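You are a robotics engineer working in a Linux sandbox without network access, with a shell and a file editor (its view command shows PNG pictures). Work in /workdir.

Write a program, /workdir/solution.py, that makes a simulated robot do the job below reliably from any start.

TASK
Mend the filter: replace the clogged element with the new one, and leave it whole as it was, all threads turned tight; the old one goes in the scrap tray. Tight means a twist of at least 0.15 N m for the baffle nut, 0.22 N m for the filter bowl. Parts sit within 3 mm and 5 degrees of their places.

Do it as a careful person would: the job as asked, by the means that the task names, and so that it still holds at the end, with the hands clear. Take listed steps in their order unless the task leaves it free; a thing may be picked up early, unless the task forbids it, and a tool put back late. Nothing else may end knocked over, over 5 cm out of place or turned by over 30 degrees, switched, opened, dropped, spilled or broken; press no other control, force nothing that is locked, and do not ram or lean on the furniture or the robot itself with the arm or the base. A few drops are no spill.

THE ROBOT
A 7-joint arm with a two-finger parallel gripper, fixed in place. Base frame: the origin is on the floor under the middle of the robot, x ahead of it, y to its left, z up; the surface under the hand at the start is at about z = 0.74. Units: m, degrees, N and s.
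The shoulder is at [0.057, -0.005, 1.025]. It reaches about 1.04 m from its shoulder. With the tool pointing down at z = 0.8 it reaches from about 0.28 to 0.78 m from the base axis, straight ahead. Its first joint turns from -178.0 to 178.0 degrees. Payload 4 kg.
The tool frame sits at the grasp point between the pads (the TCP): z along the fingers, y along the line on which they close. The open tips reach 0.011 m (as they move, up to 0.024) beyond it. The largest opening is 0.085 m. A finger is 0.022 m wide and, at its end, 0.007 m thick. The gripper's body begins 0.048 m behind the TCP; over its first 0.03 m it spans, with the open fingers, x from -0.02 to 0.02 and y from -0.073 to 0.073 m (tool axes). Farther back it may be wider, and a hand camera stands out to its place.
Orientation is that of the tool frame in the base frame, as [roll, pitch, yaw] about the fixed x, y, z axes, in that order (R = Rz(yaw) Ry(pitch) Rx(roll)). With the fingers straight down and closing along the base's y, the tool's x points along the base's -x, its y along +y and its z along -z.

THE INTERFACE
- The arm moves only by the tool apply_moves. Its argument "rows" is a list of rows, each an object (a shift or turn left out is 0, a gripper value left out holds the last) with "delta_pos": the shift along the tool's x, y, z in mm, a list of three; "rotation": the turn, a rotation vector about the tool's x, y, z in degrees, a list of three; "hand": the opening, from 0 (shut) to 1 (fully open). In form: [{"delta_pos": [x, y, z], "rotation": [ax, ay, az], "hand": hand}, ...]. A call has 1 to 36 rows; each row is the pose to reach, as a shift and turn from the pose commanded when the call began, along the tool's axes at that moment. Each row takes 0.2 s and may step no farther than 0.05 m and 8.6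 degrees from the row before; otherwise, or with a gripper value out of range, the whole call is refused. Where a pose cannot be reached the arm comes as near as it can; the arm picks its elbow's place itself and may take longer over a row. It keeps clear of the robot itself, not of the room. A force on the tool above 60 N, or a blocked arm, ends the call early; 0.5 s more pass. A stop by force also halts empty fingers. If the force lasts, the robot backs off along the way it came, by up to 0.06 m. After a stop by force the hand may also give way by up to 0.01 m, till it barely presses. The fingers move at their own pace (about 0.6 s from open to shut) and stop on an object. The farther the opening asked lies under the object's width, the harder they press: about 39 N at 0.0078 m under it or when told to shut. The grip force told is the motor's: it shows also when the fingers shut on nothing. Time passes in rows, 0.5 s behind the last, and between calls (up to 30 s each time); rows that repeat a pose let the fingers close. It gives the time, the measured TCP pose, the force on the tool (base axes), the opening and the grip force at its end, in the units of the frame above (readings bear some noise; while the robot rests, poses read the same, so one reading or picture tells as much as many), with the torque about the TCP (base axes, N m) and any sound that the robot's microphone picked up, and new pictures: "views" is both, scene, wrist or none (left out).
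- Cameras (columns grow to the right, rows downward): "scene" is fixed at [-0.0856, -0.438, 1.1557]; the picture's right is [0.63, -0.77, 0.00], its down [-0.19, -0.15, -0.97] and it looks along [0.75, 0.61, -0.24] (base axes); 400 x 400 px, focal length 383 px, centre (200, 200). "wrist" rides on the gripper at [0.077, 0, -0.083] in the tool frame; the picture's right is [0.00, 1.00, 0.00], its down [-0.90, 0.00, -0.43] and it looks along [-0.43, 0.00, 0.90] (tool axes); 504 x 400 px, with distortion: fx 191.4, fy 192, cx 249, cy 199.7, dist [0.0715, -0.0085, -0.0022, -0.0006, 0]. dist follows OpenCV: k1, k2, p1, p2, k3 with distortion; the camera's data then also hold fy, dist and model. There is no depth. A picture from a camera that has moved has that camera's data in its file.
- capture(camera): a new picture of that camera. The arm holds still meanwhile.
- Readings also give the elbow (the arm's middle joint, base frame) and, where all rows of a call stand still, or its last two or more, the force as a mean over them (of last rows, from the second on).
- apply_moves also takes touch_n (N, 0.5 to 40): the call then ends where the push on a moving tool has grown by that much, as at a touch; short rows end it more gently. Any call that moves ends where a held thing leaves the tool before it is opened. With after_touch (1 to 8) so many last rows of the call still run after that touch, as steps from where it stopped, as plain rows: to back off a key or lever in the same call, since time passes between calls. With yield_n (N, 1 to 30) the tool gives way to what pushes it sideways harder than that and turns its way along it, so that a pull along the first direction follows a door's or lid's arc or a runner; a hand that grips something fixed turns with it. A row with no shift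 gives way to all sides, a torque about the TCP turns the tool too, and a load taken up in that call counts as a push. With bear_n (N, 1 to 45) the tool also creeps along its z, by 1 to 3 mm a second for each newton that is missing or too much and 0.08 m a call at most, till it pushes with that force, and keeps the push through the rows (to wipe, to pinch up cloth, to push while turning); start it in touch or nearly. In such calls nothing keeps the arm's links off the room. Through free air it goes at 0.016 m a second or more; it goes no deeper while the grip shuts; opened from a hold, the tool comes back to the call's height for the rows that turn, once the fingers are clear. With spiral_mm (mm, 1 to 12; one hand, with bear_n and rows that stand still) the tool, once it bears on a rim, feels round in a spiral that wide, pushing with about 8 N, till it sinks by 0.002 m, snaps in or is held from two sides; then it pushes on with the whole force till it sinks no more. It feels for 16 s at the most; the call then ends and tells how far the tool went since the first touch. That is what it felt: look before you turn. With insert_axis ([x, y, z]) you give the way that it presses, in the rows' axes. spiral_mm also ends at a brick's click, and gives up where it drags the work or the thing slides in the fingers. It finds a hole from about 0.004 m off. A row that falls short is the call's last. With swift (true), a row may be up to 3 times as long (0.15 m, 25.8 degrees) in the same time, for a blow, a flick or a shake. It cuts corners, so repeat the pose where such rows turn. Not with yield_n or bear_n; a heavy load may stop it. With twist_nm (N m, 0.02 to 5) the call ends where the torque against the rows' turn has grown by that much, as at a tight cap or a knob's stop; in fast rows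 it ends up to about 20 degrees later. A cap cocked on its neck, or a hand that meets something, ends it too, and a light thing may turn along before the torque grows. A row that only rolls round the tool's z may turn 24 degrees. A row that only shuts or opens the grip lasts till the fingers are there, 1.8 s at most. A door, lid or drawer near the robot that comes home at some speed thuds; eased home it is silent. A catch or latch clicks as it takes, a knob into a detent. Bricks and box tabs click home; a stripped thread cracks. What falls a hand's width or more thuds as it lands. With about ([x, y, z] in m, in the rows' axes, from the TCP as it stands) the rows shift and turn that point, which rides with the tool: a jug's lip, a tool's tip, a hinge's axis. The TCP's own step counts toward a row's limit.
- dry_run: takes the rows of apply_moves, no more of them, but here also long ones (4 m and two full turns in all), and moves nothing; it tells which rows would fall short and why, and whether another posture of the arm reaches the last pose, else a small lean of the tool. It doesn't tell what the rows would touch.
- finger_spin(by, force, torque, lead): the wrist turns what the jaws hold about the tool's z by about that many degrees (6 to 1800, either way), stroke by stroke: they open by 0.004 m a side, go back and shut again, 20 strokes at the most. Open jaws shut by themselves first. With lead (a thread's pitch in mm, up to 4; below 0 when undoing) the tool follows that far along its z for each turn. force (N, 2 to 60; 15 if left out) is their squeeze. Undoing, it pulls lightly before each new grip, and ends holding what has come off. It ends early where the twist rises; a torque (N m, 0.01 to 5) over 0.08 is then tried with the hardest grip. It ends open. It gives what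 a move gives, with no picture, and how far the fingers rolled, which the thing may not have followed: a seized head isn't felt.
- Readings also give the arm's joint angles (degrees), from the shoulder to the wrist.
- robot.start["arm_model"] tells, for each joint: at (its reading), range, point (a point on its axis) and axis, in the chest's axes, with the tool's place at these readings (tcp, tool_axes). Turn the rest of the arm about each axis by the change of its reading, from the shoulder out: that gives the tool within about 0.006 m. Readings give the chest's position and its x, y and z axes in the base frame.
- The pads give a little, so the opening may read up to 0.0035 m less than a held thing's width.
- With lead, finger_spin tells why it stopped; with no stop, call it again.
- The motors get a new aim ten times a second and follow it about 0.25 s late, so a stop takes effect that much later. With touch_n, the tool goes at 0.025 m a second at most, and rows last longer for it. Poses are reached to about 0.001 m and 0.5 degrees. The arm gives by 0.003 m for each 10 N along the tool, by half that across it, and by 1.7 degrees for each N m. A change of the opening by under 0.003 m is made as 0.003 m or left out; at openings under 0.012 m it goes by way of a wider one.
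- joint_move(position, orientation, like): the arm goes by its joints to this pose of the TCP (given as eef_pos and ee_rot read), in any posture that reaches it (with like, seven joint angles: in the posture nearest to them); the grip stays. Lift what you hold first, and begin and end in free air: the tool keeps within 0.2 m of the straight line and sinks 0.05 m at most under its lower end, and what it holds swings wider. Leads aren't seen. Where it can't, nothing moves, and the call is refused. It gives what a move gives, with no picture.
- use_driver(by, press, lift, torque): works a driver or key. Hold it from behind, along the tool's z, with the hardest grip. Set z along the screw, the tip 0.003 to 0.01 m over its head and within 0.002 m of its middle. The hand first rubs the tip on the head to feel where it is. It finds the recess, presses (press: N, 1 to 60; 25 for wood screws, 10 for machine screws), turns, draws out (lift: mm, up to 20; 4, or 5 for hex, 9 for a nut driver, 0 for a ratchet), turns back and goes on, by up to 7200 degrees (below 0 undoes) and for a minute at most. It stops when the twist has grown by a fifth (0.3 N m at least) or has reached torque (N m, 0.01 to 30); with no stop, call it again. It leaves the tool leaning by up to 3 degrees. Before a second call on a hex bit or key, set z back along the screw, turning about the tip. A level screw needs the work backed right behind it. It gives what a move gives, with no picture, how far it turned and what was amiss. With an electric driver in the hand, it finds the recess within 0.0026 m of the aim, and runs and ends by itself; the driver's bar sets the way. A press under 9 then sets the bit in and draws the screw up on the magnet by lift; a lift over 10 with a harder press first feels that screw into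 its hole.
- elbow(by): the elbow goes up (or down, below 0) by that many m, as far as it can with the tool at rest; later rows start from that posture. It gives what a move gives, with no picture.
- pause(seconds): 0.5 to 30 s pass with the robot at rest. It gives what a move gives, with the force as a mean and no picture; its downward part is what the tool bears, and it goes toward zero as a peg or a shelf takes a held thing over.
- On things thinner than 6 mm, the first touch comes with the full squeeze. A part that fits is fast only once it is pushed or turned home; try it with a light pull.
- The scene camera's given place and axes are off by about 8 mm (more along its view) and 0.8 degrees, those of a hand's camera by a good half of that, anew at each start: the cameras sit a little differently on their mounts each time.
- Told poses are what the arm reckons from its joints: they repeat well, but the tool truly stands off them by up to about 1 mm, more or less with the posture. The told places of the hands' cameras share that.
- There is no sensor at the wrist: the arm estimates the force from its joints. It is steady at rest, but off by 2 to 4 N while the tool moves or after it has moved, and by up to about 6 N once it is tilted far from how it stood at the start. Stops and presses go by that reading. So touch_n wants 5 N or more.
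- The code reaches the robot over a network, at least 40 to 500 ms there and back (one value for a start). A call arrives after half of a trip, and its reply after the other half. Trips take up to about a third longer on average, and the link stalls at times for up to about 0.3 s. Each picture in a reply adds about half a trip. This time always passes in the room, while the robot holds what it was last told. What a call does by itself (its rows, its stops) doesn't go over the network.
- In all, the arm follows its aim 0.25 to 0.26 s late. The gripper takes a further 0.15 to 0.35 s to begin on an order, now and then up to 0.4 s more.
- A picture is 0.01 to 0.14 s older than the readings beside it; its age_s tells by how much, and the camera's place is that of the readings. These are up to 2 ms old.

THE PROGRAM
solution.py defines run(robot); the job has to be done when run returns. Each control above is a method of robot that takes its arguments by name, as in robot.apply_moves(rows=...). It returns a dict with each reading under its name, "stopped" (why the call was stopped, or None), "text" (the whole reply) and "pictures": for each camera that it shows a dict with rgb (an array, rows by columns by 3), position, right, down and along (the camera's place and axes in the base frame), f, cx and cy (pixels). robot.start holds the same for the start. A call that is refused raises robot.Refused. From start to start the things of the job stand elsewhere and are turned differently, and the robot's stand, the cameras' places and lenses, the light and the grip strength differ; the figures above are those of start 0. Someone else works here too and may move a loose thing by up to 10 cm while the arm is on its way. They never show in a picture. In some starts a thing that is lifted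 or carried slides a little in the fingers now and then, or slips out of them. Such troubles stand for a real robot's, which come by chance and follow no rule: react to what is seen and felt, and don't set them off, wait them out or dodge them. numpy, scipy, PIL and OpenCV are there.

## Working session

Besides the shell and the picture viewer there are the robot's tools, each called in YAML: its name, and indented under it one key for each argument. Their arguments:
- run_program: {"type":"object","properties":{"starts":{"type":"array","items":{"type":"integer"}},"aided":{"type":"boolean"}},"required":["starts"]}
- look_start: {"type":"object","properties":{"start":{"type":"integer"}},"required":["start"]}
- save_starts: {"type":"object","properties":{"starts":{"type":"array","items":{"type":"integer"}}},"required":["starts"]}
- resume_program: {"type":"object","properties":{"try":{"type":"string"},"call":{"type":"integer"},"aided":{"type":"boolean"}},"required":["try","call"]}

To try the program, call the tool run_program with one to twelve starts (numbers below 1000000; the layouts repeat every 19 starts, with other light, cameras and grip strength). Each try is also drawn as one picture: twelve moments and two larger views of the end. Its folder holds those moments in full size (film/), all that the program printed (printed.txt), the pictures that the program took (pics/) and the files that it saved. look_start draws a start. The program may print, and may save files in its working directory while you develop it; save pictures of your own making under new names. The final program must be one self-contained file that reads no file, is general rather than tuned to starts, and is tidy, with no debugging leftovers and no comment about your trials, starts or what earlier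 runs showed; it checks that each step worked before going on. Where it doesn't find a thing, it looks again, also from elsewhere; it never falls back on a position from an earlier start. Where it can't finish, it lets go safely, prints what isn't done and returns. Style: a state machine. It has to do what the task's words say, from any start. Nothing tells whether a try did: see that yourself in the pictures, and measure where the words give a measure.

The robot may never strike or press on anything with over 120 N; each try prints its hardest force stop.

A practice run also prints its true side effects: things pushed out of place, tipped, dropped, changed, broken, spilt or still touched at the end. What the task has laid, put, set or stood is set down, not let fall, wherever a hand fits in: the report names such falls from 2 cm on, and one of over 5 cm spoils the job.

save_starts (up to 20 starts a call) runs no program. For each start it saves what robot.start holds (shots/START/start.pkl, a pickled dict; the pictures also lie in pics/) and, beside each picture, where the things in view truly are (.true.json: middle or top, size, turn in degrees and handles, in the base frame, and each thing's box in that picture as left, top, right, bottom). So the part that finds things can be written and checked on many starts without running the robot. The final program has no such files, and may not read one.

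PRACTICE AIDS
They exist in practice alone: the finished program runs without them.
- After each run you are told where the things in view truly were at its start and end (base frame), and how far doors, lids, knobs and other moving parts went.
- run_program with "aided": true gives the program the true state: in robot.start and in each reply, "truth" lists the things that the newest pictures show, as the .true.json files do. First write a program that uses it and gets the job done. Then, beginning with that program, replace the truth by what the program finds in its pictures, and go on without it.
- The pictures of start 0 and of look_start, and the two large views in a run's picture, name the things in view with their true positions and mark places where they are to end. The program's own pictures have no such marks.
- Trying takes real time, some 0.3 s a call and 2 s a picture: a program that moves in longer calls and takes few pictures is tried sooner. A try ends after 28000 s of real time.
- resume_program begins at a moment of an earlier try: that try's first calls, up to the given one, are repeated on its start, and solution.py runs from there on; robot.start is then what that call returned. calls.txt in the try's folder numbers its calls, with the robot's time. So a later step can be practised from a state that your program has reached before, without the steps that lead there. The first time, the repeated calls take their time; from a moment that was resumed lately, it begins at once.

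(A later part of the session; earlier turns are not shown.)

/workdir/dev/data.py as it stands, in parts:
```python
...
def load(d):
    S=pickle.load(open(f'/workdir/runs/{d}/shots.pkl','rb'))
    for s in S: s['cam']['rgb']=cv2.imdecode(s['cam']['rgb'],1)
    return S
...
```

run_program:
  starts: [412,413,414,415,416,417,418,420,423,426,427,428]
  aided: true

```text
start 412: the program ran to its end; ended at 1276 s after 542 calls; force stops 0; side effects: scrap tray was pushed out of place; picture: runs/027_start412/film.png
truly, at the start (base frame, m): element middle [0.851, 0.001, 0.765], turned 14.0 degrees; filter bowl middle [0.668, -0.148, 0.846], turned -90.0 degrees; scrap tray top [0.656, 0.054, 0.744], turned -129.0 degrees
truly, at the end (base frame, m): filter bowl middle [0.668, -0.148, 0.846], turned -124.0 degrees; clogged element middle [0.669, 0.233, 0.769], turned 67.0 degrees; air filter leaflet middle [0.995, 0.077, 0.873], turned -92.0 degrees; scrap tray middle [0.663, 0.201, 0.757], turned -117.0 degrees
[55] REHEARSED DROP filter bowl at [0.6684, -0.1457, 0.9544] axis [ 0.669 -0.147]
[55] take the bowl off: the filter bowl slipped out of the fingers
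[74] REHEARSED DROP filter bowl at [0.668, -0.1462, 0.9682] axis [ 0.669 -0.147]
[74] take the bowl off: the filter bowl slipped out of the fingers
[156] REHEARSED DROP baffle nut at [0.595, -0.0822, 0.8418] axis [ 0.669 -0.147]
[156] take the nut off: the baffle nut slipped out of the fingers
[173] take the nut off: the fingers did not get a proper grip on the baffle nut
[292] REHEARSED DROP new element at [0.6708, -0.1004, 0.9255] axis [ 0.669 -0.147]
[292] fit the new element: the new element slipped out of the fingers
[307] fit the new element: a move ended early (stopped in row 3: the force on the tool changed by as much as was asked; the commanded pose now lies on the row's line, as far along as the tool got)
[338] fit the new element: the new element has moved
[359] fit the new element: a move ended early (stopped in row 4: the force on the tool changed by as much as was asked; the commanded pose now lies on the row's line, as far along as the tool got)
[538] The filter is mended.

start 413: the program ran to its end; ended at 670 s after 286 calls; force stops 0; side effects: none; picture: runs/027_start413/film.png
truly, at the start (base frame, m): element middle [0.653, 0.239, 0.765], turned -173.0 degrees; filter bowl middle [0.568, -0.048, 0.846], turned -90.0 degrees; scrap tray top [0.643, 0.118, 0.744], turned -102.0 degrees
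truly, at the end (base frame, m): filter bowl middle [0.568, -0.048, 0.846], turned 81.0 degrees; clogged element middle [0.643, 0.115, 0.769], turned 58.0 degrees; scrap tray top [0.643, 0.118, 0.744], turned -102.0 degrees; scrap tray middle [0.643, 0.118, 0.757], turned -102.0 degrees; air filter leaflet middle [0.85, 0.012, 0.873], turned -95.0 degrees
[113] REHEARSED DROP clogged element at [0.5691, -0.0481, 0.9209] axis [ 0.569 -0.049]
[113] scrap the old element: the clogged element slipped out of the fingers
[285] The filter is mended.

start 414: the program ran to its end; ended at 895 s after 418 calls; force stops 0; side effects: none; picture: runs/027_start414/film.png
truly, at the start (base frame, m): element middle [0.675, 0.18, 0.765], turned -54.0 degrees; filter bowl middle [0.618, -0.098, 0.846], turned -90.0 degrees
truly, at the end (base frame, m): filter bowl middle [0.618, -0.098, 0.846], turned 88.0 degrees; clogged element middle [0.579, 0.055, 0.769], turned -90.0 degrees; scrap tray top [0.579, 0.054, 0.744], turned -120.0 degrees; scrap tray middle [0.579, 0.054, 0.757], turned -120.0 degrees; air filter leaflet middle [0.922, -0.002, 0.873], turned -102.0 degrees
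[102] REHEARSED DROP baffle nut at [0.6526, -0.0604, 0.8994] axis [ 0.617 -0.097]
[102] take the nut off: the baffle nut slipped out of the fingers
[191] REHEARSED DROP baffle nut at [0.6203, -0.0888, 0.9049] axis [ 0.617 -0.097]
[191] tighten the nut: the baffle nut slipped out of the fingers
[320] REHEARSED DROP filter bowl at [0.6193, -0.1911, 0.9417] axis [ 0.617 -0.097]
[320] tighten the bowl: the filter bowl slipped out of the fingers
[337] REHEARSED DROP filter bowl at [0.6175, -0.133, 0.9682] axis [ 0.617 -0.097]
[337] tighten the bowl: the filter bowl slipped out of the fingers
[414] The filter is mended.

start 415: the program ran to its end; ended at 760 s after 312 calls; force stops 0; side effects: none; picture: runs/027_start415/film.png
truly, at the start (base frame, m): element middle [0.701, 0.108, 0.765], turned 0.0 degrees; filter bowl middle [0.668, -0.198, 0.846], turned -90.0 degrees; scrap tray top [0.751, -0.076, 0.744], turned -168.0 degrees
truly, at the end (base frame, m): filter bowl middle [0.668, -0.198, 0.846], turned 94.0 degrees; clogged element middle [0.752, -0.077, 0.769], turned -81.0 degrees; scrap tray top [0.751, -0.076, 0.744], turned -169.0 degrees; scrap tray middle [0.751, -0.076, 0.757], turned -169.0 degrees; air filter leaflet middle [0.977, -0.028, 0.873], turned -84.0 degrees
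[117] REHEARSED DROP clogged element at [0.6687, -0.1991, 0.9348] axis [ 0.669 -0.199]
[117] scrap the old element: the clogged element slipped out of the fingers
[132] REHEARSED DROP clogged element at [0.6692, -0.1991, 0.9352] axis [ 0.669 -0.199]
[132] scrap the old element: the clogged element slipped out of the fingers
[164] fit the new element: the new element has moved
[310] The filter is mended.

start 416: the program ran to its end; ended at 856 s after 392 calls; force stops 0; side effects: none; picture: runs/027_start416/film.png
truly, at the start (base frame, m): element middle [0.748, 0.246, 0.765], turned 82.0 degrees; filter bowl middle [0.668, -0.098, 0.846], turned -90.0 degrees; scrap tray top [0.771, 0.04, 0.744], turned -130.0 degrees
truly, at the end (base frame, m): filter bowl middle [0.668, -0.098, 0.846], turned -146.0 degrees; clogged element middle [0.772, 0.039, 0.769], turned -120.0 degrees; scrap tray top [0.771, 0.04, 0.744], turned -130.0 degrees; scrap tray middle [0.771, 0.04, 0.757], turned -130.0 degrees; air filter leaflet middle [1.019, 0.011, 0.873], turned -86.0 degrees
[49] REHEARSED DROP filter bowl at [0.6659, -0.1365, 0.9686] axis [ 0.669 -0.098]
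[49] take the bowl off: the filter bowl slipped out of the fingers
[122] REHEARSED DROP baffle nut at [0.6323, -0.0168, 0.8509] axis [ 0.669 -0.098]
[122] take the nut off: the baffle nut slipped out of the fingers
[140] REHEARSED DROP clogged element at [0.6692, -0.0976, 0.9211] axis [ 0.669 -0.098]
[140] scrap the old element: the clogged element slipped out of the fingers
[196] REHEARSED DROP new element at [0.6718, -0.0404, 0.9073] axis [ 0.669 -0.098]
[196] fit the new element: the new element slipped out of the fingers
[250] REHEARSED DROP baffle nut at [0.6479, 0.0835, 0.7882] axis [ 0.669 -0.098]
[250] tighten the nut: the baffle nut slipped out of the fingers
[332] tighten the bowl: the filter bowl has moved
[387] The filter is mended.

start 417: the program ran to its end; ended at 1048 s after 441 calls; force stops 0; side effects: none; picture: runs/027_start417/film.png
truly, at the start (base frame, m): element middle [0.759, 0.17, 0.765], turned 142.0 degrees; filter bowl middle [0.718, -0.098, 0.846], turned -90.0 degrees
truly, at the end (base frame, m): filter bowl middle [0.718, -0.098, 0.846], turned 113.0 degrees; clogged element middle [0.797, 0.016, 0.769], turned -95.0 degrees; scrap tray top [0.806, 0.024, 0.744], turned -142.0 degrees; scrap tray middle [0.806, 0.024, 0.757], turned -142.0 degrees; air filter leaflet middle [1.04, 0.039, 0.873], turned -87.0 degrees
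[97] REHEARSED DROP baffle nut at [0.6987, -0.1539, 0.8904] axis [ 0.718 -0.099]
[97] take the nut off: the baffle nut slipped out of the fingers
[118] REHEARSED DROP clogged element at [0.7176, -0.0988, 0.9204] axis [ 0.718 -0.099]
[118] scrap the old element: the clogged element slipped out of the fingers
[131] REHEARSED DROP clogged element at [0.7179, -0.0992, 0.9355] axis [ 0.718 -0.099]
[131] scrap the old element: the clogged element slipped out of the fingers
[171] REHEARSED DROP new element at [0.7344, 0.0064, 0.8678] axis [ 0.718 -0.099]
[171] fit the new element: the new element slipped out of the fingers
[340] REHEARSED DROP filter bowl at [0.6928, -0.0439, 0.9679] axis [ 0.718 -0.099]
[340] tighten the bowl: the filter bowl slipped out of the fingers
[375] REHEARSED DROP filter bowl at [0.7086, 0.0091, 0.9217] axis [ 0.718 -0.099]
[375] tighten the bowl: the filter bowl slipped out of the fingers
[435] The filter is mended.

start 418: the program ran to its end; ended at 1014 s after 484 calls; force stops 0; side effects: none; picture: runs/027_start418/film.png
truly, at the start (base frame, m): element middle [0.545, 0.258, 0.765], turned 107.0 degrees; filter bowl middle [0.618, -0.148, 0.846], turned -90.0 degrees; scrap tray top [0.583, 0.096, 0.744], turned -171.0 degrees
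truly, at the end (base frame, m): filter bowl middle [0.618, -0.148, 0.846], turned 103.0 degrees; clogged element middle [0.583, 0.096, 0.769], turned -155.0 degrees; scrap tray top [0.583, 0.096, 0.744], turned -171.0 degrees; air filter leaflet middle [0.805, -0.097, 0.873], turned -100.0 degrees; scrap tray middle [0.583, 0.096, 0.757], turned -171.0 degrees
[51] REHEARSED DROP filter bowl at [0.6168, -0.1486, 0.9685] axis [ 0.617 -0.149]
[51] take the bowl off: the filter bowl slipped out of the fingers
[68] REHEARSED DROP filter bowl at [0.6164, -0.1487, 0.9688] axis [ 0.617 -0.149]
[68] take the bowl off: the filter bowl slipped out of the fingers
[151] REHEARSED DROP clogged element at [0.617, -0.149, 0.9351] axis [ 0.617 -0.149]
[151] scrap the old element: the clogged element slipped out of the fingers
[195] REHEARSED DROP new element at [0.61, -0.1097, 0.9346] axis [ 0.617 -0.149]
[195] fit the new element: the new element slipped out of the fingers
[210] REHEARSED DROP new element at [0.6045, 0.0117, 0.8533] axis [ 0.617 -0.149]
[210] fit the new element: the new element slipped out of the fingers
[248] REHEARSED DROP baffle nut at [0.5735, -0.2241, 0.8515] axis [ 0.617 -0.149]
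[248] tighten the nut: the baffle nut slipped out of the fingers
[264] REHEARSED DROP baffle nut at [0.596, -0.1793, 0.9051] axis [ 0.617 -0.149]
[264] tighten the nut: the baffle nut slipped out of the fingers
[287] tighten the nut: the baffle nut slipped out of the fingers
[303] tighten the nut: the baffle nut slipped out of the fingers
[477] The filter is mended.

start 420: the program ran to its end; ended at 949 s after 401 calls; force stops 0; side effects: none; picture: runs/027_start420/film.png
truly, at the start (base frame, m): element middle [0.544, 0.245, 0.765], turned -107.0 degrees; filter bowl middle [0.518, -0.048, 0.846], turned -90.0 degrees; scrap tray top [0.624, 0.152, 0.744], turned 98.0 degrees
truly, at the end (base frame, m): filter bowl middle [0.518, -0.048, 0.846], turned 166.0 degrees; clogged element middle [0.625, 0.153, 0.769], turned -84.0 degrees; scrap tray top [0.624, 0.152, 0.744], turned 98.0 degrees; scrap tray middle [0.624, 0.152, 0.757], turned 98.0 degrees; air filter leaflet middle [0.82, 0.021, 0.873], turned -93.0 degrees
[49] REHEARSED DROP filter bowl at [0.5185, -0.0474, 0.9682] axis [ 0.518 -0.047]
[49] take the bowl off: the filter bowl slipped out of the fingers
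[68] REHEARSED DROP filter bowl at [0.5175, -0.0464, 0.9682] axis [ 0.518 -0.047]
[68] take the bowl off: the filter bowl slipped out of the fingers
[202] REHEARSED DROP baffle nut at [0.5197, 0.0423, 0.8505] axis [ 0.518 -0.047]
[202] tighten the nut: the baffle nut slipped out of the fingers
[289] tighten the bowl: the filter bowl slipped out of the fingers
[327] tighten the bowl: the filter bowl slipped out of the fingers
[398] The filter is mended.

start 423: the program ran to its end; ended at 936 s after 424 calls; force stops 0; side effects: none; picture: runs/027_start423/film.png
truly, at the start (base frame, m): element middle [0.596, 0.012, 0.765], turned -158.0 degrees; filter bowl middle [0.618, -0.098, 0.846], turned -90.0 degrees; scrap tray top [0.627, 0.148, 0.744], turned -51.0 degrees; scrap tray middle [0.627, 0.148, 0.757], turned -51.0 degrees
truly, at the end (base frame, m): filter bowl middle [0.618, -0.098, 0.846], turned 114.0 degrees; clogged element middle [0.628, 0.148, 0.769], turned -89.0 degrees; scrap tray top [0.627, 0.148, 0.744], turned -51.0 degrees; scrap tray middle [0.627, 0.148, 0.757], turned -51.0 degrees; air filter leaflet middle [0.897, 0.07, 0.873], turned -72.0 degrees
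[50] REHEARSED DROP filter bowl at [0.6189, -0.1641, 0.9676] axis [ 0.618 -0.098]
[50] take the bowl off: the filter bowl slipped out of the fingers
[120] REHEARSED DROP baffle nut at [0.6869, -0.0255, 0.8417] axis [ 0.618 -0.098]
[120] take the nut off: the baffle nut slipped out of the fingers
[224] REHEARSED DROP baffle nut at [0.6465, -0.0001, 0.8328] axis [ 0.618 -0.098]
[224] tighten the nut: the baffle nut slipped out of the fingers
[319] REHEARSED DROP filter bowl at [0.645, -0.1909, 0.9393] axis [ 0.618 -0.098]
[319] tighten the bowl: the filter bowl slipped out of the fingers
[420] The filter is mended.

start 426: the program ran to its end; ended at 641 s after 291 calls; force stops 0; side effects: none; picture: runs/027_start426/film.png
truly, at the start (base frame, m): element middle [0.617, 0.138, 0.765], turned -123.0 degrees; filter bowl middle [0.668, -0.098, 0.846], turned -90.0 degrees; scrap tray top [0.712, 0.308, 0.744], turned 94.0 degrees
truly, at the end (base frame, m): filter bowl middle [0.668, -0.098, 0.846], turned 45.0 degrees; clogged element middle [0.713, 0.293, 0.769], turned -71.0 degrees; air filter leaflet middle [0.897, -0.014, 0.873], turned -100.0 degrees
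[235] tighten the bowl: the filter bowl has moved
[291] The filter is mended.

start 427: the program ran to its end; ended at 849 s after 388 calls; force stops 0; side effects: none; picture: runs/027_start427/film.png
truly, at the start (base frame, m): element middle [0.639, 0.212, 0.765], turned -179.0 degrees; filter bowl middle [0.618, -0.148, 0.846], turned -90.0 degrees; scrap tray top [0.58, 0.038, 0.744], turned -48.0 degrees; scrap tray middle [0.58, 0.038, 0.757], turned -48.0 degrees
truly, at the end (base frame, m): filter bowl middle [0.618, -0.148, 0.846], turned 64.0 degrees; clogged element middle [0.579, 0.039, 0.769], turned -93.0 degrees; scrap tray top [0.58, 0.038, 0.744], turned -49.0 degrees; scrap tray middle [0.58, 0.038, 0.757], turned -49.0 degrees; air filter leaflet middle [0.901, -0.09, 0.873], turned -107.0 degrees
[47] REHEARSED DROP filter bowl at [0.6175, -0.147, 0.9688] axis [ 0.617 -0.148]
[47] take the bowl off: the filter bowl slipped out of the fingers
[68] REHEARSED DROP filter bowl at [0.6183, -0.2488, 0.9271] axis [ 0.617 -0.148]
[68] take the bowl off: the filter bowl slipped out of the fingers
[177] REHEARSED DROP baffle nut at [0.6801, -0.0502, 0.8011] axis [ 0.617 -0.148]
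[177] take the nut off: the baffle nut slipped out of the fingers
[195] REHEARSED DROP clogged element at [0.6177, -0.1477, 0.9205] axis [ 0.617 -0.148]
[195] scrap the old element: the clogged element slipped out of the fingers
[259] REHEARSED DROP baffle nut at [0.6609, -0.0771, 0.8538] axis [ 0.617 -0.148]
[259] tighten the nut: the baffle nut slipped out of the fingers
[383] The filter is mended.

start 428: the program ran to its end; ended at 869 s after 421 calls; force stops 0; side effects: none; picture: runs/027_start428/film.png
truly, at the start (base frame, m): element middle [0.713, 0.122, 0.765], turned 21.0 degrees; filter bowl middle [0.668, 0.002, 0.846], turned -90.0 degrees; scrap tray top [0.632, 0.259, 0.744], turned -51.0 degrees; scrap tray middle [0.632, 0.259, 0.757], turned -51.0 degrees
truly, at the end (base frame, m): filter bowl middle [0.668, 0.002, 0.846], turned 81.0 degrees; clogged element middle [0.645, 0.26, 0.758], turned -141.0 degrees; scrap tray top [0.632, 0.259, 0.744], turned -51.0 degrees; scrap tray middle [0.632, 0.259, 0.757], turned -51.0 degrees; air filter leaflet middle [0.944, 0.177, 0.873], turned -98.0 degrees
[100] REHEARSED DROP baffle nut at [0.6415, 0.0619, 0.8799] axis [0.668 0.003]
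[100] take the nut off: the baffle nut slipped out of the fingers
[177] REHEARSED DROP clogged element at [0.6687, 0.0026, 0.9345] axis [0.668 0.003]
[177] scrap the old element: the clogged element slipped out of the fingers
[192] REHEARSED DROP clogged element at [0.6391, 0.2093, 0.8599] axis [0.668 0.003]
[192] scrap the old element: the clogged element slipped out of the fingers
[325] REHEARSED DROP filter bowl at [0.6805, -0.129, 0.8696] axis [0.668 0.003]
[325] tighten the bowl: the filter bowl slipped out of the fingers
[340] REHEARSED DROP filter bowl at [0.6729, -0.0446, 0.9679] axis [0.668 0.003]
[340] tighten the bowl: the filter bowl slipped out of the fingers
[416] The filter is mended.
```

```bash
cd /workdir/dev; python sum.py 026 | cut -c1-330;  python sum.py 027 | cut -c1-330; python - <<'E'
import pickle
S=pickle.load(open('/workdir/runs/027_start412/shots.pkl','rb'))
last=None
for i,s in enumerate(S):
    t=s['truth'].get('scrap tray')
    if t and t['centre']!=last: print(i,s['n'],s['tag'],t['centre'],t['yaw'],s['places'].get('scrap tray')); last=t['centre']
E
```

```text
start400 g43 L811 L770 L790 L769 L793 L793 L793 L796 L796 L796 P842 P877 [2165 z871] idle0.24 0.14 0.49 0.39 0.55 0.43 0.58 P868 [1078 z864] idle0.41 0.44 0.97 []
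start401 g43 L814 L814 L814 L770 L772 P847 P836 P882 P883 P878 [2178 z874] idle-0.12 0.47 P868 P868 [1078 z862] idle0.02 0.45 0.64 []
start402 g39 L811 L770 L794 P853 P854 P842 P877 [2176 z874] idle0.02 0.15 0.17 0.25 0.49 P868 [1085 z863] idle0.00 0.45 0.58 []
start403 g26 L812 L765 L776 P853 P843 P877 [2199 z872] idle0.20 0.45 0.41 0.31 0.37 0.32 0.18 0.21 0.43 0.35 L780 L811 P868 P868 [1084 z861] idle0.21 0.70 []
start404 g32 L812 ['176:thud, thud']
start405 g43 L813 L795 P841 P877 [2188 z873] idle0.12 0.62 P869 [1074 z863] idle0.21 0.48 1.20 []
start406 g37 L812 L771 L790 P842 P877 [2172 z871] idle-0.03 0.40 0.46 P868 [786 z865] idle0.09 0.08 0.16 0.31 0.25 0.15 -0.02 -0.05 -0.06 -0.01 []
start407 g40 L778 L778 L778 L811 L769 L792 L794 L794 L794 L787 P853 P854 P854 P842 P877 [2171 z872] idle-0.07 0.23 0.36 0.40 0.39 0.49 L780 L810 P868 [1074 z864] idle0.07 0.39 1.25 []
start408 g24 L791 L791 P841 P883 P878 [2198 z871] idle-0.07 0.12 0.37 P868 [1085 z864] idle-0.02 0.25 0.61 []
start409 g24 L810 L770 L781 P854 P854 P854 P854 P853 P854 P854 P881 P882 P877 [2190 z872] idle0.22 0.62 P869 [1095 z862] idle0.32 0.90 []
start410 g40 L812 L770 L794 P842 P878 [2205 z872] idle-0.02 0.56 P868 [1073 z865] idle0.02 0.47 0.44 0.46 1.17 []
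start411 g31 L811 L771 L793 L792 L792 L792 P842 P877 [2190 z871] idle-0.06 0.32 0.30 0.19 0.18 0.14 -0.01 -0.04 0.28 0.30 P868 [1077 z862] idle-0.02 0.80 []
start412 g42 L816 L816 L816 L770 L767 L774 L794 L791 L773 L773 L773 L799 L799 L799 P849 P852 P852 P838 P877 [2215 z870] idle0.08 0.30 0.48 P868 [1086 z862] idle-0.03 0.34 0.31 0.45 0.65 1.12 []
start413 g37 L811 L770 L792 P842 P877 [2182 z873] idle0.02 0.31 0.43 P873 P869 [1093 z864] idle0.00 0.33 0.22 0.40 0.79 []
start414 g38 L810 L794 P842 L771 L770 L776 P878 [2192 z873] idle-0.16 0.35 L812 P869 [1076 z864] idle-0.22 0.29 0.48 []
start415 g40 L810 L769 L791 P842 P878 [2176 z879] idle0.08 0.23 0.16 0.31 0.40 P868 [1082 z864] idle-0.13 0.96 []
start416 g41 L816 L816 L816 L792 L791 L791 P842 P877 [2175 z871] idle0.01 0.41 0.58 P868 [1081 z864] idle0.04 0.72 []
start417 g43 L810 L793 L770 L787 P842 L771 P877 [2182 z877] idle-0.03 0.51 L813 P868 P868 [1080 z864] idle-0.01 0.47 0.51 0.51 0.82 []
start418 g43 L813 L770 L792 P842 L766 L776 P877 [2186 z871] idle0.15 0.53 P868 [961 z864] idle0.17 0.23 0.20 0.27 0.11 0.12 0.28 0.21 0.15 0.19 [1044 z862] idle0.06 0.46 0.40 0.74 []
start420 g38 L816 L816 L816 L770 L794 P842 P878 [2190 z873] idle0.07 0.47 L786 L786 L785 L811 P869 [1073 z865] idle-0.17 0.49 []
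start423 g29 L810 L769 L775 L794 P852 P853 P842 P882 P878 [2171 z872] idle0.14 0.03 0.14 0.27 0.40 0.29 0.29 0.15 0.24 0.20 L781 L810 P868 [1063 z863] idle0.11 0.31 0.19 0.31 0.31 0.33 0.55 0.61 0.79 []
start426 g32 L811 L770 L794 P842 P878 [2208 z871] idle-0.03 0.19 0.12 -0.04 -0.05 -0.12 0.10 0.10 0.16 0.12 P868 P868 [1094 z862] idle-0.16 0.72 []
start427 g41 L778 L780 L810 L793 P842 P878 [2179 z874] idle-0.02 0.48 P868 P868 [1093 z863] idle0.13 0.92 []
start428 g33 L811 L768 L769 L773 L774 P842 P877 [2192 z873] idle0.14 0.59 L810 P867 [1090 z863] idle0.14 0.85 []
0 3 survey [0.656, 0.054, 0.757] -129.0 None
24 178 look<look_at<locate [0.657, 0.055, 0.757] -129.0 [0.65692619 0.05377535 0.7575     0.         0.         0.88514029]
27 190 land<set_aside<remove [0.657, 0.056, 0.757] -128.0 [0.65692619 0.05377535 0.7575     0.         0.         0.88514029]
57 325 land<set_aside<install [0.643, 0.183, 0.78] -118.0 [0.65599188 0.05540252 0.7575     0.         0.         0.89820444]
58 333 look<look_at<locate [0.643, 0.183, 0.757] -118.0 [0.65599188 0.05540252 0.7575     0.         0.         0.89820444]
65 364 look<look_at<locate [0.663, 0.187, 0.757] -115.0 [0.65599188 0.05540252 0.7575     0.         0.         0.89820444]
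69 384 land<set_aside<install [0.663, 0.201, 0.757] -117.0 [0.65599188 0.05540252 0.7575     0.         0.         0.89820444]
```

```bash
cd /workdir; awk '$1>=270 && $1<=305' runs/027_start418/log.txt | sed -E "s/\{.*('baffle ': [^)]*\)).*/\1/" | cut -c1-200 | grep -v "let_go"; echo; awk '$1>=280 && $1<=330' runs/027_start420/log.txt | sed -E "s/\{.*('filter ': [^)]*\)).*/\1/" | cut -c1-200 | grep -v "let_go"
```

```text
270 555 travel<look_at<locate [596.1, -179.5, 973.1, 86.5, 0.2, -0.1] F[1.9, -1.4, -1.4] Tz-0.01 op0.0853 g0.0 j[-3, 65, 2, 76, 104] 
271 562 travel<look_at<locate [630.0, -190.2, 869.8, -153.3, 0.3, 0.1] F[0.2, 1.7, 1.1] Tz0.14 op0.0853 g0.0 j[48, 67, -39, 75, -111] 
272 562 look<look_at<locate [630.0, -190.2, 869.8, -153.3, 0.3, 0.1] SHOT45 'baffle ': ([0.592, -0.425, 0.75], 180)
273 564 travel<look_at<locate [629.8, -190.4, 879.8, -153.3, 0.2, 0.0] F[1.3, 0.1, -0.5] Tz0.09 op0.0853 g0.0 j[48, 66, -39, 76, -111] 
274 568 travel<look_at<locate [596.0, -180.2, 1030.4, -33.5, -0.1, -0.1] F[2.5, 0.4, 0.8] Tz0.2 op0.0853 g0.0 j[25, 58, -15, 87, -5] 
275 568 look<look_at<locate [596.0, -180.2, 1030.4, -33.5, -0.1, -0.1] SHOT46 'baffle ': ([0.592, -0.425, 0.75], 180)
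276 572 travel<look_at<locate [591.8, -428.5, 875.3, 81.3, 0.1, -0.0] F[0.2, 0.7, -1.9] Tz0.05 op0.0853 g0.0 j[1, 35, -1, 83, 120] 
277 572 look<look_at<locate [591.8, -428.5, 875.3, 81.3, 0.1, -0.0] SHOT47 'baffle ': ([0.592, -0.425, 0.75], 180)
278 574 fingers<pick<install [591.9, -428.3, 874.8, 81.2, 0.1, -0.0] F[0.0, 0.5, -1.5] Tz0.07 op0.0853 g0.1 j[1, 35, -1, 83, 120] 
279 576 travel<pick<install [590.2, -425.4, 826.4, 96.1, 0.2, 0.1] F[1.1, 1.0, 0.4] Tz0.13 op0.0853 g0.1 j[-2, 40, 2, 76, 134] 
280 576 look<pick<install [590.2, -425.4, 826.4, 96.1, 0.2, 0.1] SHOT48 'baffle ': ([0.592, -0.425, 0.75], 180)
281 577 fingers<pick<install [590.3, -425.4, 826.5, 96.6, 0.2, 0.1] F[2.4, 0.0, 0.5] Tz0.21 op0.052 g0.2 j[-2, 40, 2, 76, 135] 
282 578 pick<install [590.7, -426.0, 790.9, 96.6, 0.2, 0.1] F[1.1, 0.1, 1.5] Tz0.24 op0.052 g0.0 j[-2, 42, 2, 72, 135] 
283 580 pick<install [590.2, -425.3, 765.8, 96.6, 0.2, 0.2] F[0.6, 0.8, 1.0] Tz0.08 op0.052 g0.1 j[-2, 44, 2, 69, 134] 
284 581 trim<pick<install [590.4, -425.5, 767.1, 96.1, -0.1, -0.2] F[0.1, 1.1, 1.3] Tz0.07 op0.052 g0.1 j[-2, 45, 2, 68, 134] 
285 583 fingers<close_on<pick [590.5, -425.5, 767.2, 96.1, -0.1, -0.2] F[0.0, 1.2, 1.2] Tz0.08 op0.0364 g42.8 j[-2, 45, 2, 68, 134] 
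286 585 travel<land<set_aside [590.7, -425.3, 790.1, 96.1, -0.1, -0.2] F[1.2, 1.4, -1.1] Tz0.11 op0.0364 g42.4 j[-2, 44, 1, 71, 134] 
287 586 travel<land<set_aside [587.0, -420.5, 789.0, 85.4, 7.4, -9.0] F[-0.4, 2.3, -0.8] Tz-0.1 op0.0 g34.6 j[-6, 50, -7, 66, 132] ['stopped in row 5: the held thing left the tool; the commanded pose 
291 592 travel<look_at<locate [586.8, -420.3, 850.6, 96.2, -0.1, 0.1] F[-0.4, 0.3, 0.3] Tz0.11 op0.0853 g0.1 j[-3, 42, 3, 77, 134] 
292 592 look<look_at<locate [586.8, -420.3, 850.6, 96.2, -0.1, 0.1] SHOT49 'baffle ': ([0.6, -0.41, 0.75], 180)
293 600 travel<look_at<locate [599.1, -411.1, 870.2, -142.4, 0.1, -0.1] F[0.7, 0.2, -0.9] Tz0.16 op0.0853 g0.1 j[37, 39, -33, 84, -93] 
294 600 look<look_at<locate [599.1, -411.1, 870.2, -142.4, 0.1, -0.1] SHOT50 'baffle ': ([0.6, -0.41, 0.75], 180)
295 601 fingers<pick<install [599.1, -411.1, 870.4, -142.4, -0.0, -0.1] F[0.7, 0.2, -0.9] Tz0.16 op0.0853 g0.0 j[37, 39, -33, 84, -93] 
296 608 travel<pick<install [599.4, -411.0, 827.1, 82.5, 0.1, -0.0] F[1.6, 0.9, -0.3] Tz0.13 op0.0853 g0.0 j[0, 42, 0, 75, 120] 
297 608 look<pick<install [599.4, -411.0, 827.1, 82.5, 0.1, -0.0] SHOT51 'baffle ': ([0.6, -0.41, 0.75], 180)
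298 610 fingers<pick<install [599.4, -411.0, 827.2, 82.5, 0.1, -0.0] F[1.5, 0.9, -0.2] Tz0.14 op0.0513 g0.1 j[0, 42, 0, 75, 120] 
299 611 pick<install [598.9, -410.9, 792.4, 82.5, 0.1, -0.0] F[0.2, 1.0, 0.7] Tz0.11 op0.0513 g0.1 j[-1, 44, 0, 71, 120] 
300 613 pick<install [598.8, -410.6, 766.7, 82.5, 0.1, -0.0] F[1.9, 0.7, 0.6] Tz0.22 op0.0513 g0.0 j[-1, 45, 1, 68, 120] 
301 614 fingers<close_on<pick [598.9, -410.6, 767.0, 82.5, 0.1, -0.0] F[1.3, 1.4, 0.4] Tz0.14 op0.0367 g42.6 j[-1, 45, 1, 68, 120] 
302 616 travel<land<set_aside [598.6, -410.5, 787.9, 82.5, 0.1, 0.1] F[-0.1, 1.2, 0.0] Tz0.12 op0.0367 g42.9 j[-1, 44, 1, 71, 120] 
303 617 travel<land<set_aside [592.0, -407.9, 789.6, 72.1, 9.7, -11.5] F[0.5, -0.3, -2.6] Tz0.27 op0.0 g33.5 j[-8, 52, -9, 64, 120] ['stopped in row 5: the held thing left the tool; the commanded pose

280 671 trim<pick<install [560.7, -167.9, 882.2, 101.2, 0.3, -0.0] F[0.5, -1.4, 0.6] Tz0.12 op0.0851 g0.0 j[-93, 82, 73, 95, 71] 
281 673 trim<pick<install [559.5, -168.0, 882.0, 101.7, -0.4, 0.2] F[0.3, 0.0, -0.1] Tz0.05 op0.0851 g0.1 j[-93, 82, 73, 96, 72] 
282 673 look<pick<install [559.5, -168.0, 882.0, 101.7, -0.4, 0.2] SHOT38 'filter ': ([0.56, -0.17, 0.793], 0)
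283 674 fingers<pick<install [559.5, -168.0, 882.0, 101.7, -0.4, 0.2] F[0.3, 0.2, -0.4] Tz0.04 op0.0784 g0.1 j[-93, 82, 73, 96, 72] 
284 676 pick<install [559.1, -168.5, 834.6, 101.7, -0.3, 0.3] F[0.6, -0.4, 2.0] Tz0.07 op0.0784 g0.1 j[-90, 85, 77, 92, 70] 
285 678 pick<install [559.8, -168.3, 809.8, 101.7, -0.4, 0.2] F[-0.7, -0.5, 0.7] Tz-0.11 op0.0784 g0.1 j[-88, 86, 78, 90, 69] 
286 679 trim<pick<install [559.7, -168.3, 809.9, 101.2, 0.4, -0.0] F[0.5, -0.2, 1.2] Tz0.07 op0.0784 g0.1 j[-89, 86, 78, 89, 69] 
287 680 trim<pick<install [559.7, -168.3, 809.9, 101.7, -0.2, -0.2] F[-0.1, -0.1, 1.6] Tz0.1 op0.0784 g0.0 j[-89, 86, 78, 89, 69] 
288 683 fingers<close_on<pick [559.8, -168.3, 810.0, 101.7, -0.0, -0.3] F[-0.2, 0.0, 1.8] Tz-0.08 op0.0541 g38.0 j[-89, 86, 78, 89, 69] 
289 685 travel<put_on<install [560.3, -168.2, 888.2, 101.7, -0.3, 0.0] F[0.6, 0.1, -0.1] Tz-0.01 op0.0432 g0.0 j[-93, 81, 73, 96, 72] ['stopped in row 7: the held thing left the tool; the commanded po
293 691 travel<look_at<locate [560.1, -168.4, 937.2, 101.7, -0.3, 0.0] F[-0.4, -1.5, 2.2] Tz0.14 op0.0851 g0.1 j[-93, 77, 68, 98, 75] 
294 691 look<look_at<locate [560.1, -168.4, 937.2, 101.7, -0.3, 0.0] SHOT39 'filter ': ([0.634, -0.161, 0.768], 92)
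295 699 travel<look_at<locate [635.6, -159.0, 932.2, -135.4, 0.1, -0.0] F[0.0, 0.0, 0.6] Tz-0.08 op0.0851 g0.1 j[-51, 60, 39, 82, -142] 
296 699 look<look_at<locate [635.6, -159.0, 932.2, -135.4, 0.1, -0.0] SHOT40 'filter ': ([0.634, -0.161, 0.768], 92)
297 702 fingers<pick<install [635.5, -159.0, 932.0, -135.4, 0.1, -0.0] F[0.4, -0.1, 0.3] Tz-0.09 op0.0851 g0.0 j[-51, 60, 39, 82, -142] 
298 710 travel<pick<install [626.4, -161.1, 838.4, 7.6, 2.0, -14.9] F[-0.8, -1.2, 1.3] Tz-0.14 op0.0851 g0.1 j[-75, 88, 70, 63, -22] 
299 711 travel<pick<install [626.5, -160.8, 838.4, 7.4, 2.0, -14.9] F[-0.7, -1.1, 1.5] Tz-0.13 op0.0851 g0.1 j[-75, 88, 70, 63, -22] 
300 711 look<pick<install [626.5, -160.8, 838.4, 7.4, 2.0, -14.9] SHOT41 'filter ': ([0.634, -0.161, 0.768], 92)
301 713 fingers<pick<install [626.5, -160.8, 838.4, 7.4, 2.0, -14.9] F[-0.7, -0.7, 1.3] Tz-0.14 op0.0784 g0.1 j[-75, 88, 70, 63, -22] 
302 715 pick<install [634.6, -160.4, 804.5, 7.4, 2.0, -14.9] F[0.0, -2.3, -0.6] Tz-0.06 op0.0784 g0.0 j[-72, 87, 73, 61, -23] 
303 717 pick<install [640.7, -159.0, 780.0, 7.4, 2.0, -14.9] F[0.1, -0.5, 0.3] Tz0.1 op0.0784 g0.2 j[-70, 87, 75, 58, -24] 
304 718 trim<pick<install [642.0, -159.8, 780.1, 7.5, 2.1, -14.9] F[-0.1, -0.2, 1.3] Tz0.04 op0.0784 g0.1 j[-70, 87, 75, 59, -23] 
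305 720 fingers<close_on<pick [641.9, -159.7, 781.2, 7.0, 1.9, -15.0] F[-1.9, -1.1, 2.1] Tz-0.13 op0.0531 g37.7 j[-70, 87, 75, 58, -24] 
306 722 travel<land<set_aside [641.6, -159.5, 818.1, 7.0, 2.0, -15.0] F[-0.3, -1.4, -0.5] Tz-0.01 op0.0531 g37.5 j[-73, 86, 72, 62, -22] 
307 726 travel<land<set_aside [584.9, -164.7, 816.5, 56.7, 12.5, -8.1] F[0.3, -1.3, -0.5] Tz0.05 op0.0531 g37.4 j[-84, 85, 66, 73, 35] 
308 726 land<set_aside<install [584.9, -164.7, 816.5, 56.7, 12.5, -8.1] SHOT42 'filter ': ([0.58, -0.172, 0.803], 92)
309 730 lower<land<set_aside [584.3, -164.6, 786.2, 56.7, 12.1, -8.0] F[1.3, -1.5, -0.4] Tz0.0 op0.0528 g36.7 j[-82, 86, 69, 71, 34] ["stopped in row 15: the force on the tool changed by as much as wa
310 732 lower<land<set_aside [583.8, -164.0, 786.3, 56.7, 13.0, -8.5] F[0.0, -0.9, -0.5] Tz-0.02 op0.0528 g37.3 j[-82, 86, 69, 70, 35] ["stopped in row 4: the force on the tool changed by as much as w
311 733 lower<land<set_aside [583.8, -164.8, 784.7, 57.1, 12.8, -7.9] F[0.5, -1.3, 1.3] Tz0.08 op0.0528 g37.4 j[-81, 85, 68, 70, 35] ["stopped in row 5: the force on the tool changed by as much as was
312 735 fingers<release<land [583.9, -164.8, 784.7, 57.1, 12.6, -7.9] F[0.7, -1.3, 1.0] Tz0.09 op0.0765 g0.1 j[-81, 85, 68, 70, 35] 
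313 736 release<land<set_aside [572.3, -182.4, 863.9, 57.2, 12.6, -8.2] F[0.6, -0.4, -0.6] Tz-0.15 op0.0765 g0.1 j[-86, 83, 62, 77, 39] 
314 738 fingers<release<land [572.3, -182.3, 863.6, 57.2, 12.6, -8.1] F[0.5, -0.2, -0.6] Tz-0.15 op0.0851 g0.1 j[-86, 83, 62, 77, 38] 
315 741 travel<look_at<locate [579.1, -169.8, 916.0, 101.7, -0.3, -0.3] F[0.2, -0.4, 0.4] Tz-0.05 op0.0851 g0.1 j[-88, 75, 67, 94, 77] 
316 741 look<look_at<locate [579.1, -169.8, 916.0, 101.7, -0.3, -0.3] SHOT43 'filter ': ([0.578, -0.171, 0.768], 92)
317 750 travel<look_at<locate [576.7, -170.2, 931.5, -138.1, -0.2, -0.2] F[-0.4, -1.3, 0.6] Tz-0.07 op0.0851 g0.1 j[-45, 74, 31, 73, -142] 
318 750 look<look_at<locate [576.7, -170.2, 931.5, -138.1, -0.2, -0.2] SHOT44 'filter ': ([0.578, -0.171, 0.768], 92)
319 752 fingers<pick<install [576.7, -170.2, 931.4, -138.1, -0.1, -0.1] F[-0.4, -1.3, 0.7] Tz-0.06 op0.0851 g0.0 j[-45, 74, 31, 73, -142] 
320 760 travel<pick<install [595.8, -140.9, 903.7, 2.0, -18.3, 11.9] F[-1.0, -0.8, -0.9] Tz0.08 op0.0851 g0.0 j[-58, 64, 60, 98, -22] 
321 765 travel<pick<install [603.6, -131.1, 830.6, 56.6, -25.3, 16.4] F[0.6, -1.1, 0.6] Tz-0.19 op0.0851 g0.0 j[-51, 61, 64, 98, 29] 
322 765 look<pick<install [603.6, -131.1, 830.6, 56.6, -25.3, 16.4] SHOT45 'filter ': ([0.578, -0.171, 0.768], 92)
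323 767 fingers<pick<install [603.7, -130.9, 830.5, 56.6, -25.2, 16.3] F[0.6, -0.7, 0.6] Tz-0.17 op0.0784 g0.1 j[-51, 61, 64, 98, 29] 
324 768 pick<install [592.5, -146.0, 800.2, 56.6, -25.2, 16.4] F[0.9, -1.2, 0.8] Tz-0.15 op0.0784 g0.2 j[-51, 65, 66, 95, 27] 
325 770 pick<install [585.9, -156.3, 778.6, 56.6, -25.3, 16.4] F[-0.4, 0.1, 1.5] Tz0.1 op0.0784 g0.0 j[-50, 67, 67, 92, 26] 
326 772 fingers<close_on<pick [586.1, -156.2, 779.0, 56.6, -25.2, 16.3] F[-0.5, -0.2, 2.0] Tz0.0 op0.0531 g37.4 j[-50, 67, 67, 92, 26] 
327 774 travel<land<set_aside [585.8, -155.2, 829.8, 56.6, -25.3, 16.4] F[0.8, -0.2, 0.2] Tz-0.02 op0.0 g11.4 j[-52, 66, 65, 96, 28] ['stopped in row 5: the held thing left the tool; the commanded pos
```

```bash
cd /workdir; wc -l src/*; cat src/a_head.py src/b_things.py
```

```text
   49 src/a_head.py
   86 src/b_things.py
  162 src/c_vision.py
  160 src/d_arm.py
  109 src/e_room.py
  638 src/f_job.py
 1204 total
"""Replaces the clogged element of an air filter, guided by the wrist camera and by touch.

The job is a state machine (see Job). Every state first finds out where its part is, so after
a slip or any other trouble the same state is simply entered again.
"""
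from dataclasses import dataclass

import cv2
import numpy as np
from scipy import ndimage
from scipy.optimize import least_squares
from scipy.spatial.transform import Rotation as Rot

TABLE = 0.74
FILTER_HEAD = TABLE + 0.052
TRAY_FLOOR = TABLE + 0.004
UP = np.array([0.0, 0.0, 1.0])


class Trouble(Exception):
    """A step did not work out."""

    passes = 1      # how many of a state's passes it uses up


class Missing(Trouble):
    """A search of the whole table was in vain."""

    passes = 5


def wrap(angle):
    return (angle + 180.0) % 360.0 - 180.0


def level(azimuth):
    """The level unit vector at this azimuth."""
    return np.array([np.cos(np.radians(azimuth)), np.sin(np.radians(azimuth)), 0.0])


def azimuth_of(vector):
    return np.degrees(np.arctan2(vector[1], vector[0]))


def apart(first, second):
    """The distance between places as seen from above."""
    return np.linalg.norm(np.asarray(first)[..., :2] - np.asarray(second)[..., :2], axis=-1)


# ---------------------------------------------------------------------------------------------
# The things. A place is a thing's middle and its turn as a rotation vector.

def turned(height, *profile):
    """Points on a round body, from (height above its foot, radius) pairs."""
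    return np.array([level(azimuth) * radius + UP * (above - height / 2)
                     for above, radius in profile for azimuth in range(0, 360, 18)])


def boxed(height, *profile):
    """Points on a box with rounded corners, from (height, half width, half length) triples."""
    return np.array([np.sign(level(azimuth)) * [width - 0.008, length - 0.008, 0.0]
                     + 0.008 * level(azimuth) + UP * (above - height / 2)
                     for above, width, length in profile for azimuth in range(15, 360, 30)])


@dataclass(eq=False)
class Thing:
    name: str
    height: float
    points: np.ndarray      # on its outside
    outlines: list          # (colour, points) of each convex patch; the first is searched for
    rests: tuple = (0.0,)   # tilts at which it can lie still
    width: float = 0.0      # where it is gripped
    tips: float = 0.0       # height of the fingertips above its foot in an upright grip
    seat: float = 0.0       # height of its middle when it is home on the filter
    lead: float = 0.0       # of its thread, per turn
    tight: float = 0.0      # the twist from which its thread counts as tight
    two_ended: bool = False
    sure: float = 0.42      # the match from which it counts as seen

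    @property
    def radius(self):
        return np.linalg.norm(self.points[:, :2], axis=1).max()

    def at(self, place):
        return Rot.from_rotvec(place[3:]).apply(self.points) + place[:3]

    def resting(self, xy, floor, tilt=0.0, azimuth=0.0):
        """Its place on a floor, with its top tilted toward the azimuth."""
        turn = Rot.from_euler("yz", [tilt, azimuth], degrees=True)
        return np.r_[xy[:2], floor - turn.apply(self.points)[:, 2].min(), turn.as_rotvec()]


def element(name, colour, halo):
    """Its patch leaves out the foot, which lies in shade, and is wider by the colour's halo."""
    return Thing(name, 0.05, turned(0.05, (0.0, 0.0145), (0.05, 0.0145)),
                 [(colour, turned(0.05, (0.005, 0.0145 + halo), (0.0497, 0.0145 + halo)))],
                 rests=(0.0, 90.0), width=0.029, tips=0.026, seat=FILTER_HEAD + 0.025,
                 two_ended=True)


DRAIN = FILTER_HEAD + 0.102
THREAD = 0.006
DOME = (0.083, 0.027), (0.091, 0.02), (0.096, 0.006)
BOWL = Thing("filter bowl", 0.107, turned(0.107, (0.0, 0.029), (0.024, 0.029), *DOME, (0.107, 0.0055)),
             [("brass", turned(0.107, (0.097, 0.0055), (0.107, 0.0055))),
              ("black", turned(0.107, (0.0, 0.029), (0.006, 0.029))),
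              ("pale", turned(0.107, *DOME)),
              ("pale", turned(0.107, (0.024, 0.027), *DOME)),
              ("solid", turned(0.107, (0.0, 0.029), (0.024, 0.029), *DOME))],
             rests=(0.0, 92.0), width=0.054, tips=0.049, seat=FILTER_HEAD + 0.0535, lead=0.002,
             tight=0.22, sure=0.26)
NUT = Thing("baffle nut", 0.02, turned(0.02, (0.0, 0.018), (0.004, 0.018), (0.02, 0.0135)),
            [("black", turned(0.02, (0.0, 0.0177), (0.004, 0.0177), (0.019, 0.0127)))],
            rests=(0.0, 106.0, 180.0), width=0.0275, tips=0.0055, seat=FILTER_HEAD + 0.06,
            lead=0.001, tight=0.15)
OLD = element("clogged element", "brown", 0.0)
NEW = element("new element", "pale", 0.001)
TUB = boxed(0.035, (0.0, 0.047, 0.062), (0.035, 0.05, 0.065))
TRAY = Thing("scrap tray", 0.035, TUB, [("red", TUB)])


def axis_of(place):
    return Rot.from_rotvec(place[3:]).apply(UP)


def tilt_of(place):
    return np.degrees(np.arccos(np.clip(axis_of(place)[2], -1.0, 1.0)))


def moved(place, turn, shift):
    """The place after a turn about the origin and a shift."""
    return np.r_[turn.apply(place[:3]) + shift, (turn * Rot.from_rotvec(place[3:])).as_rotvec()]
```

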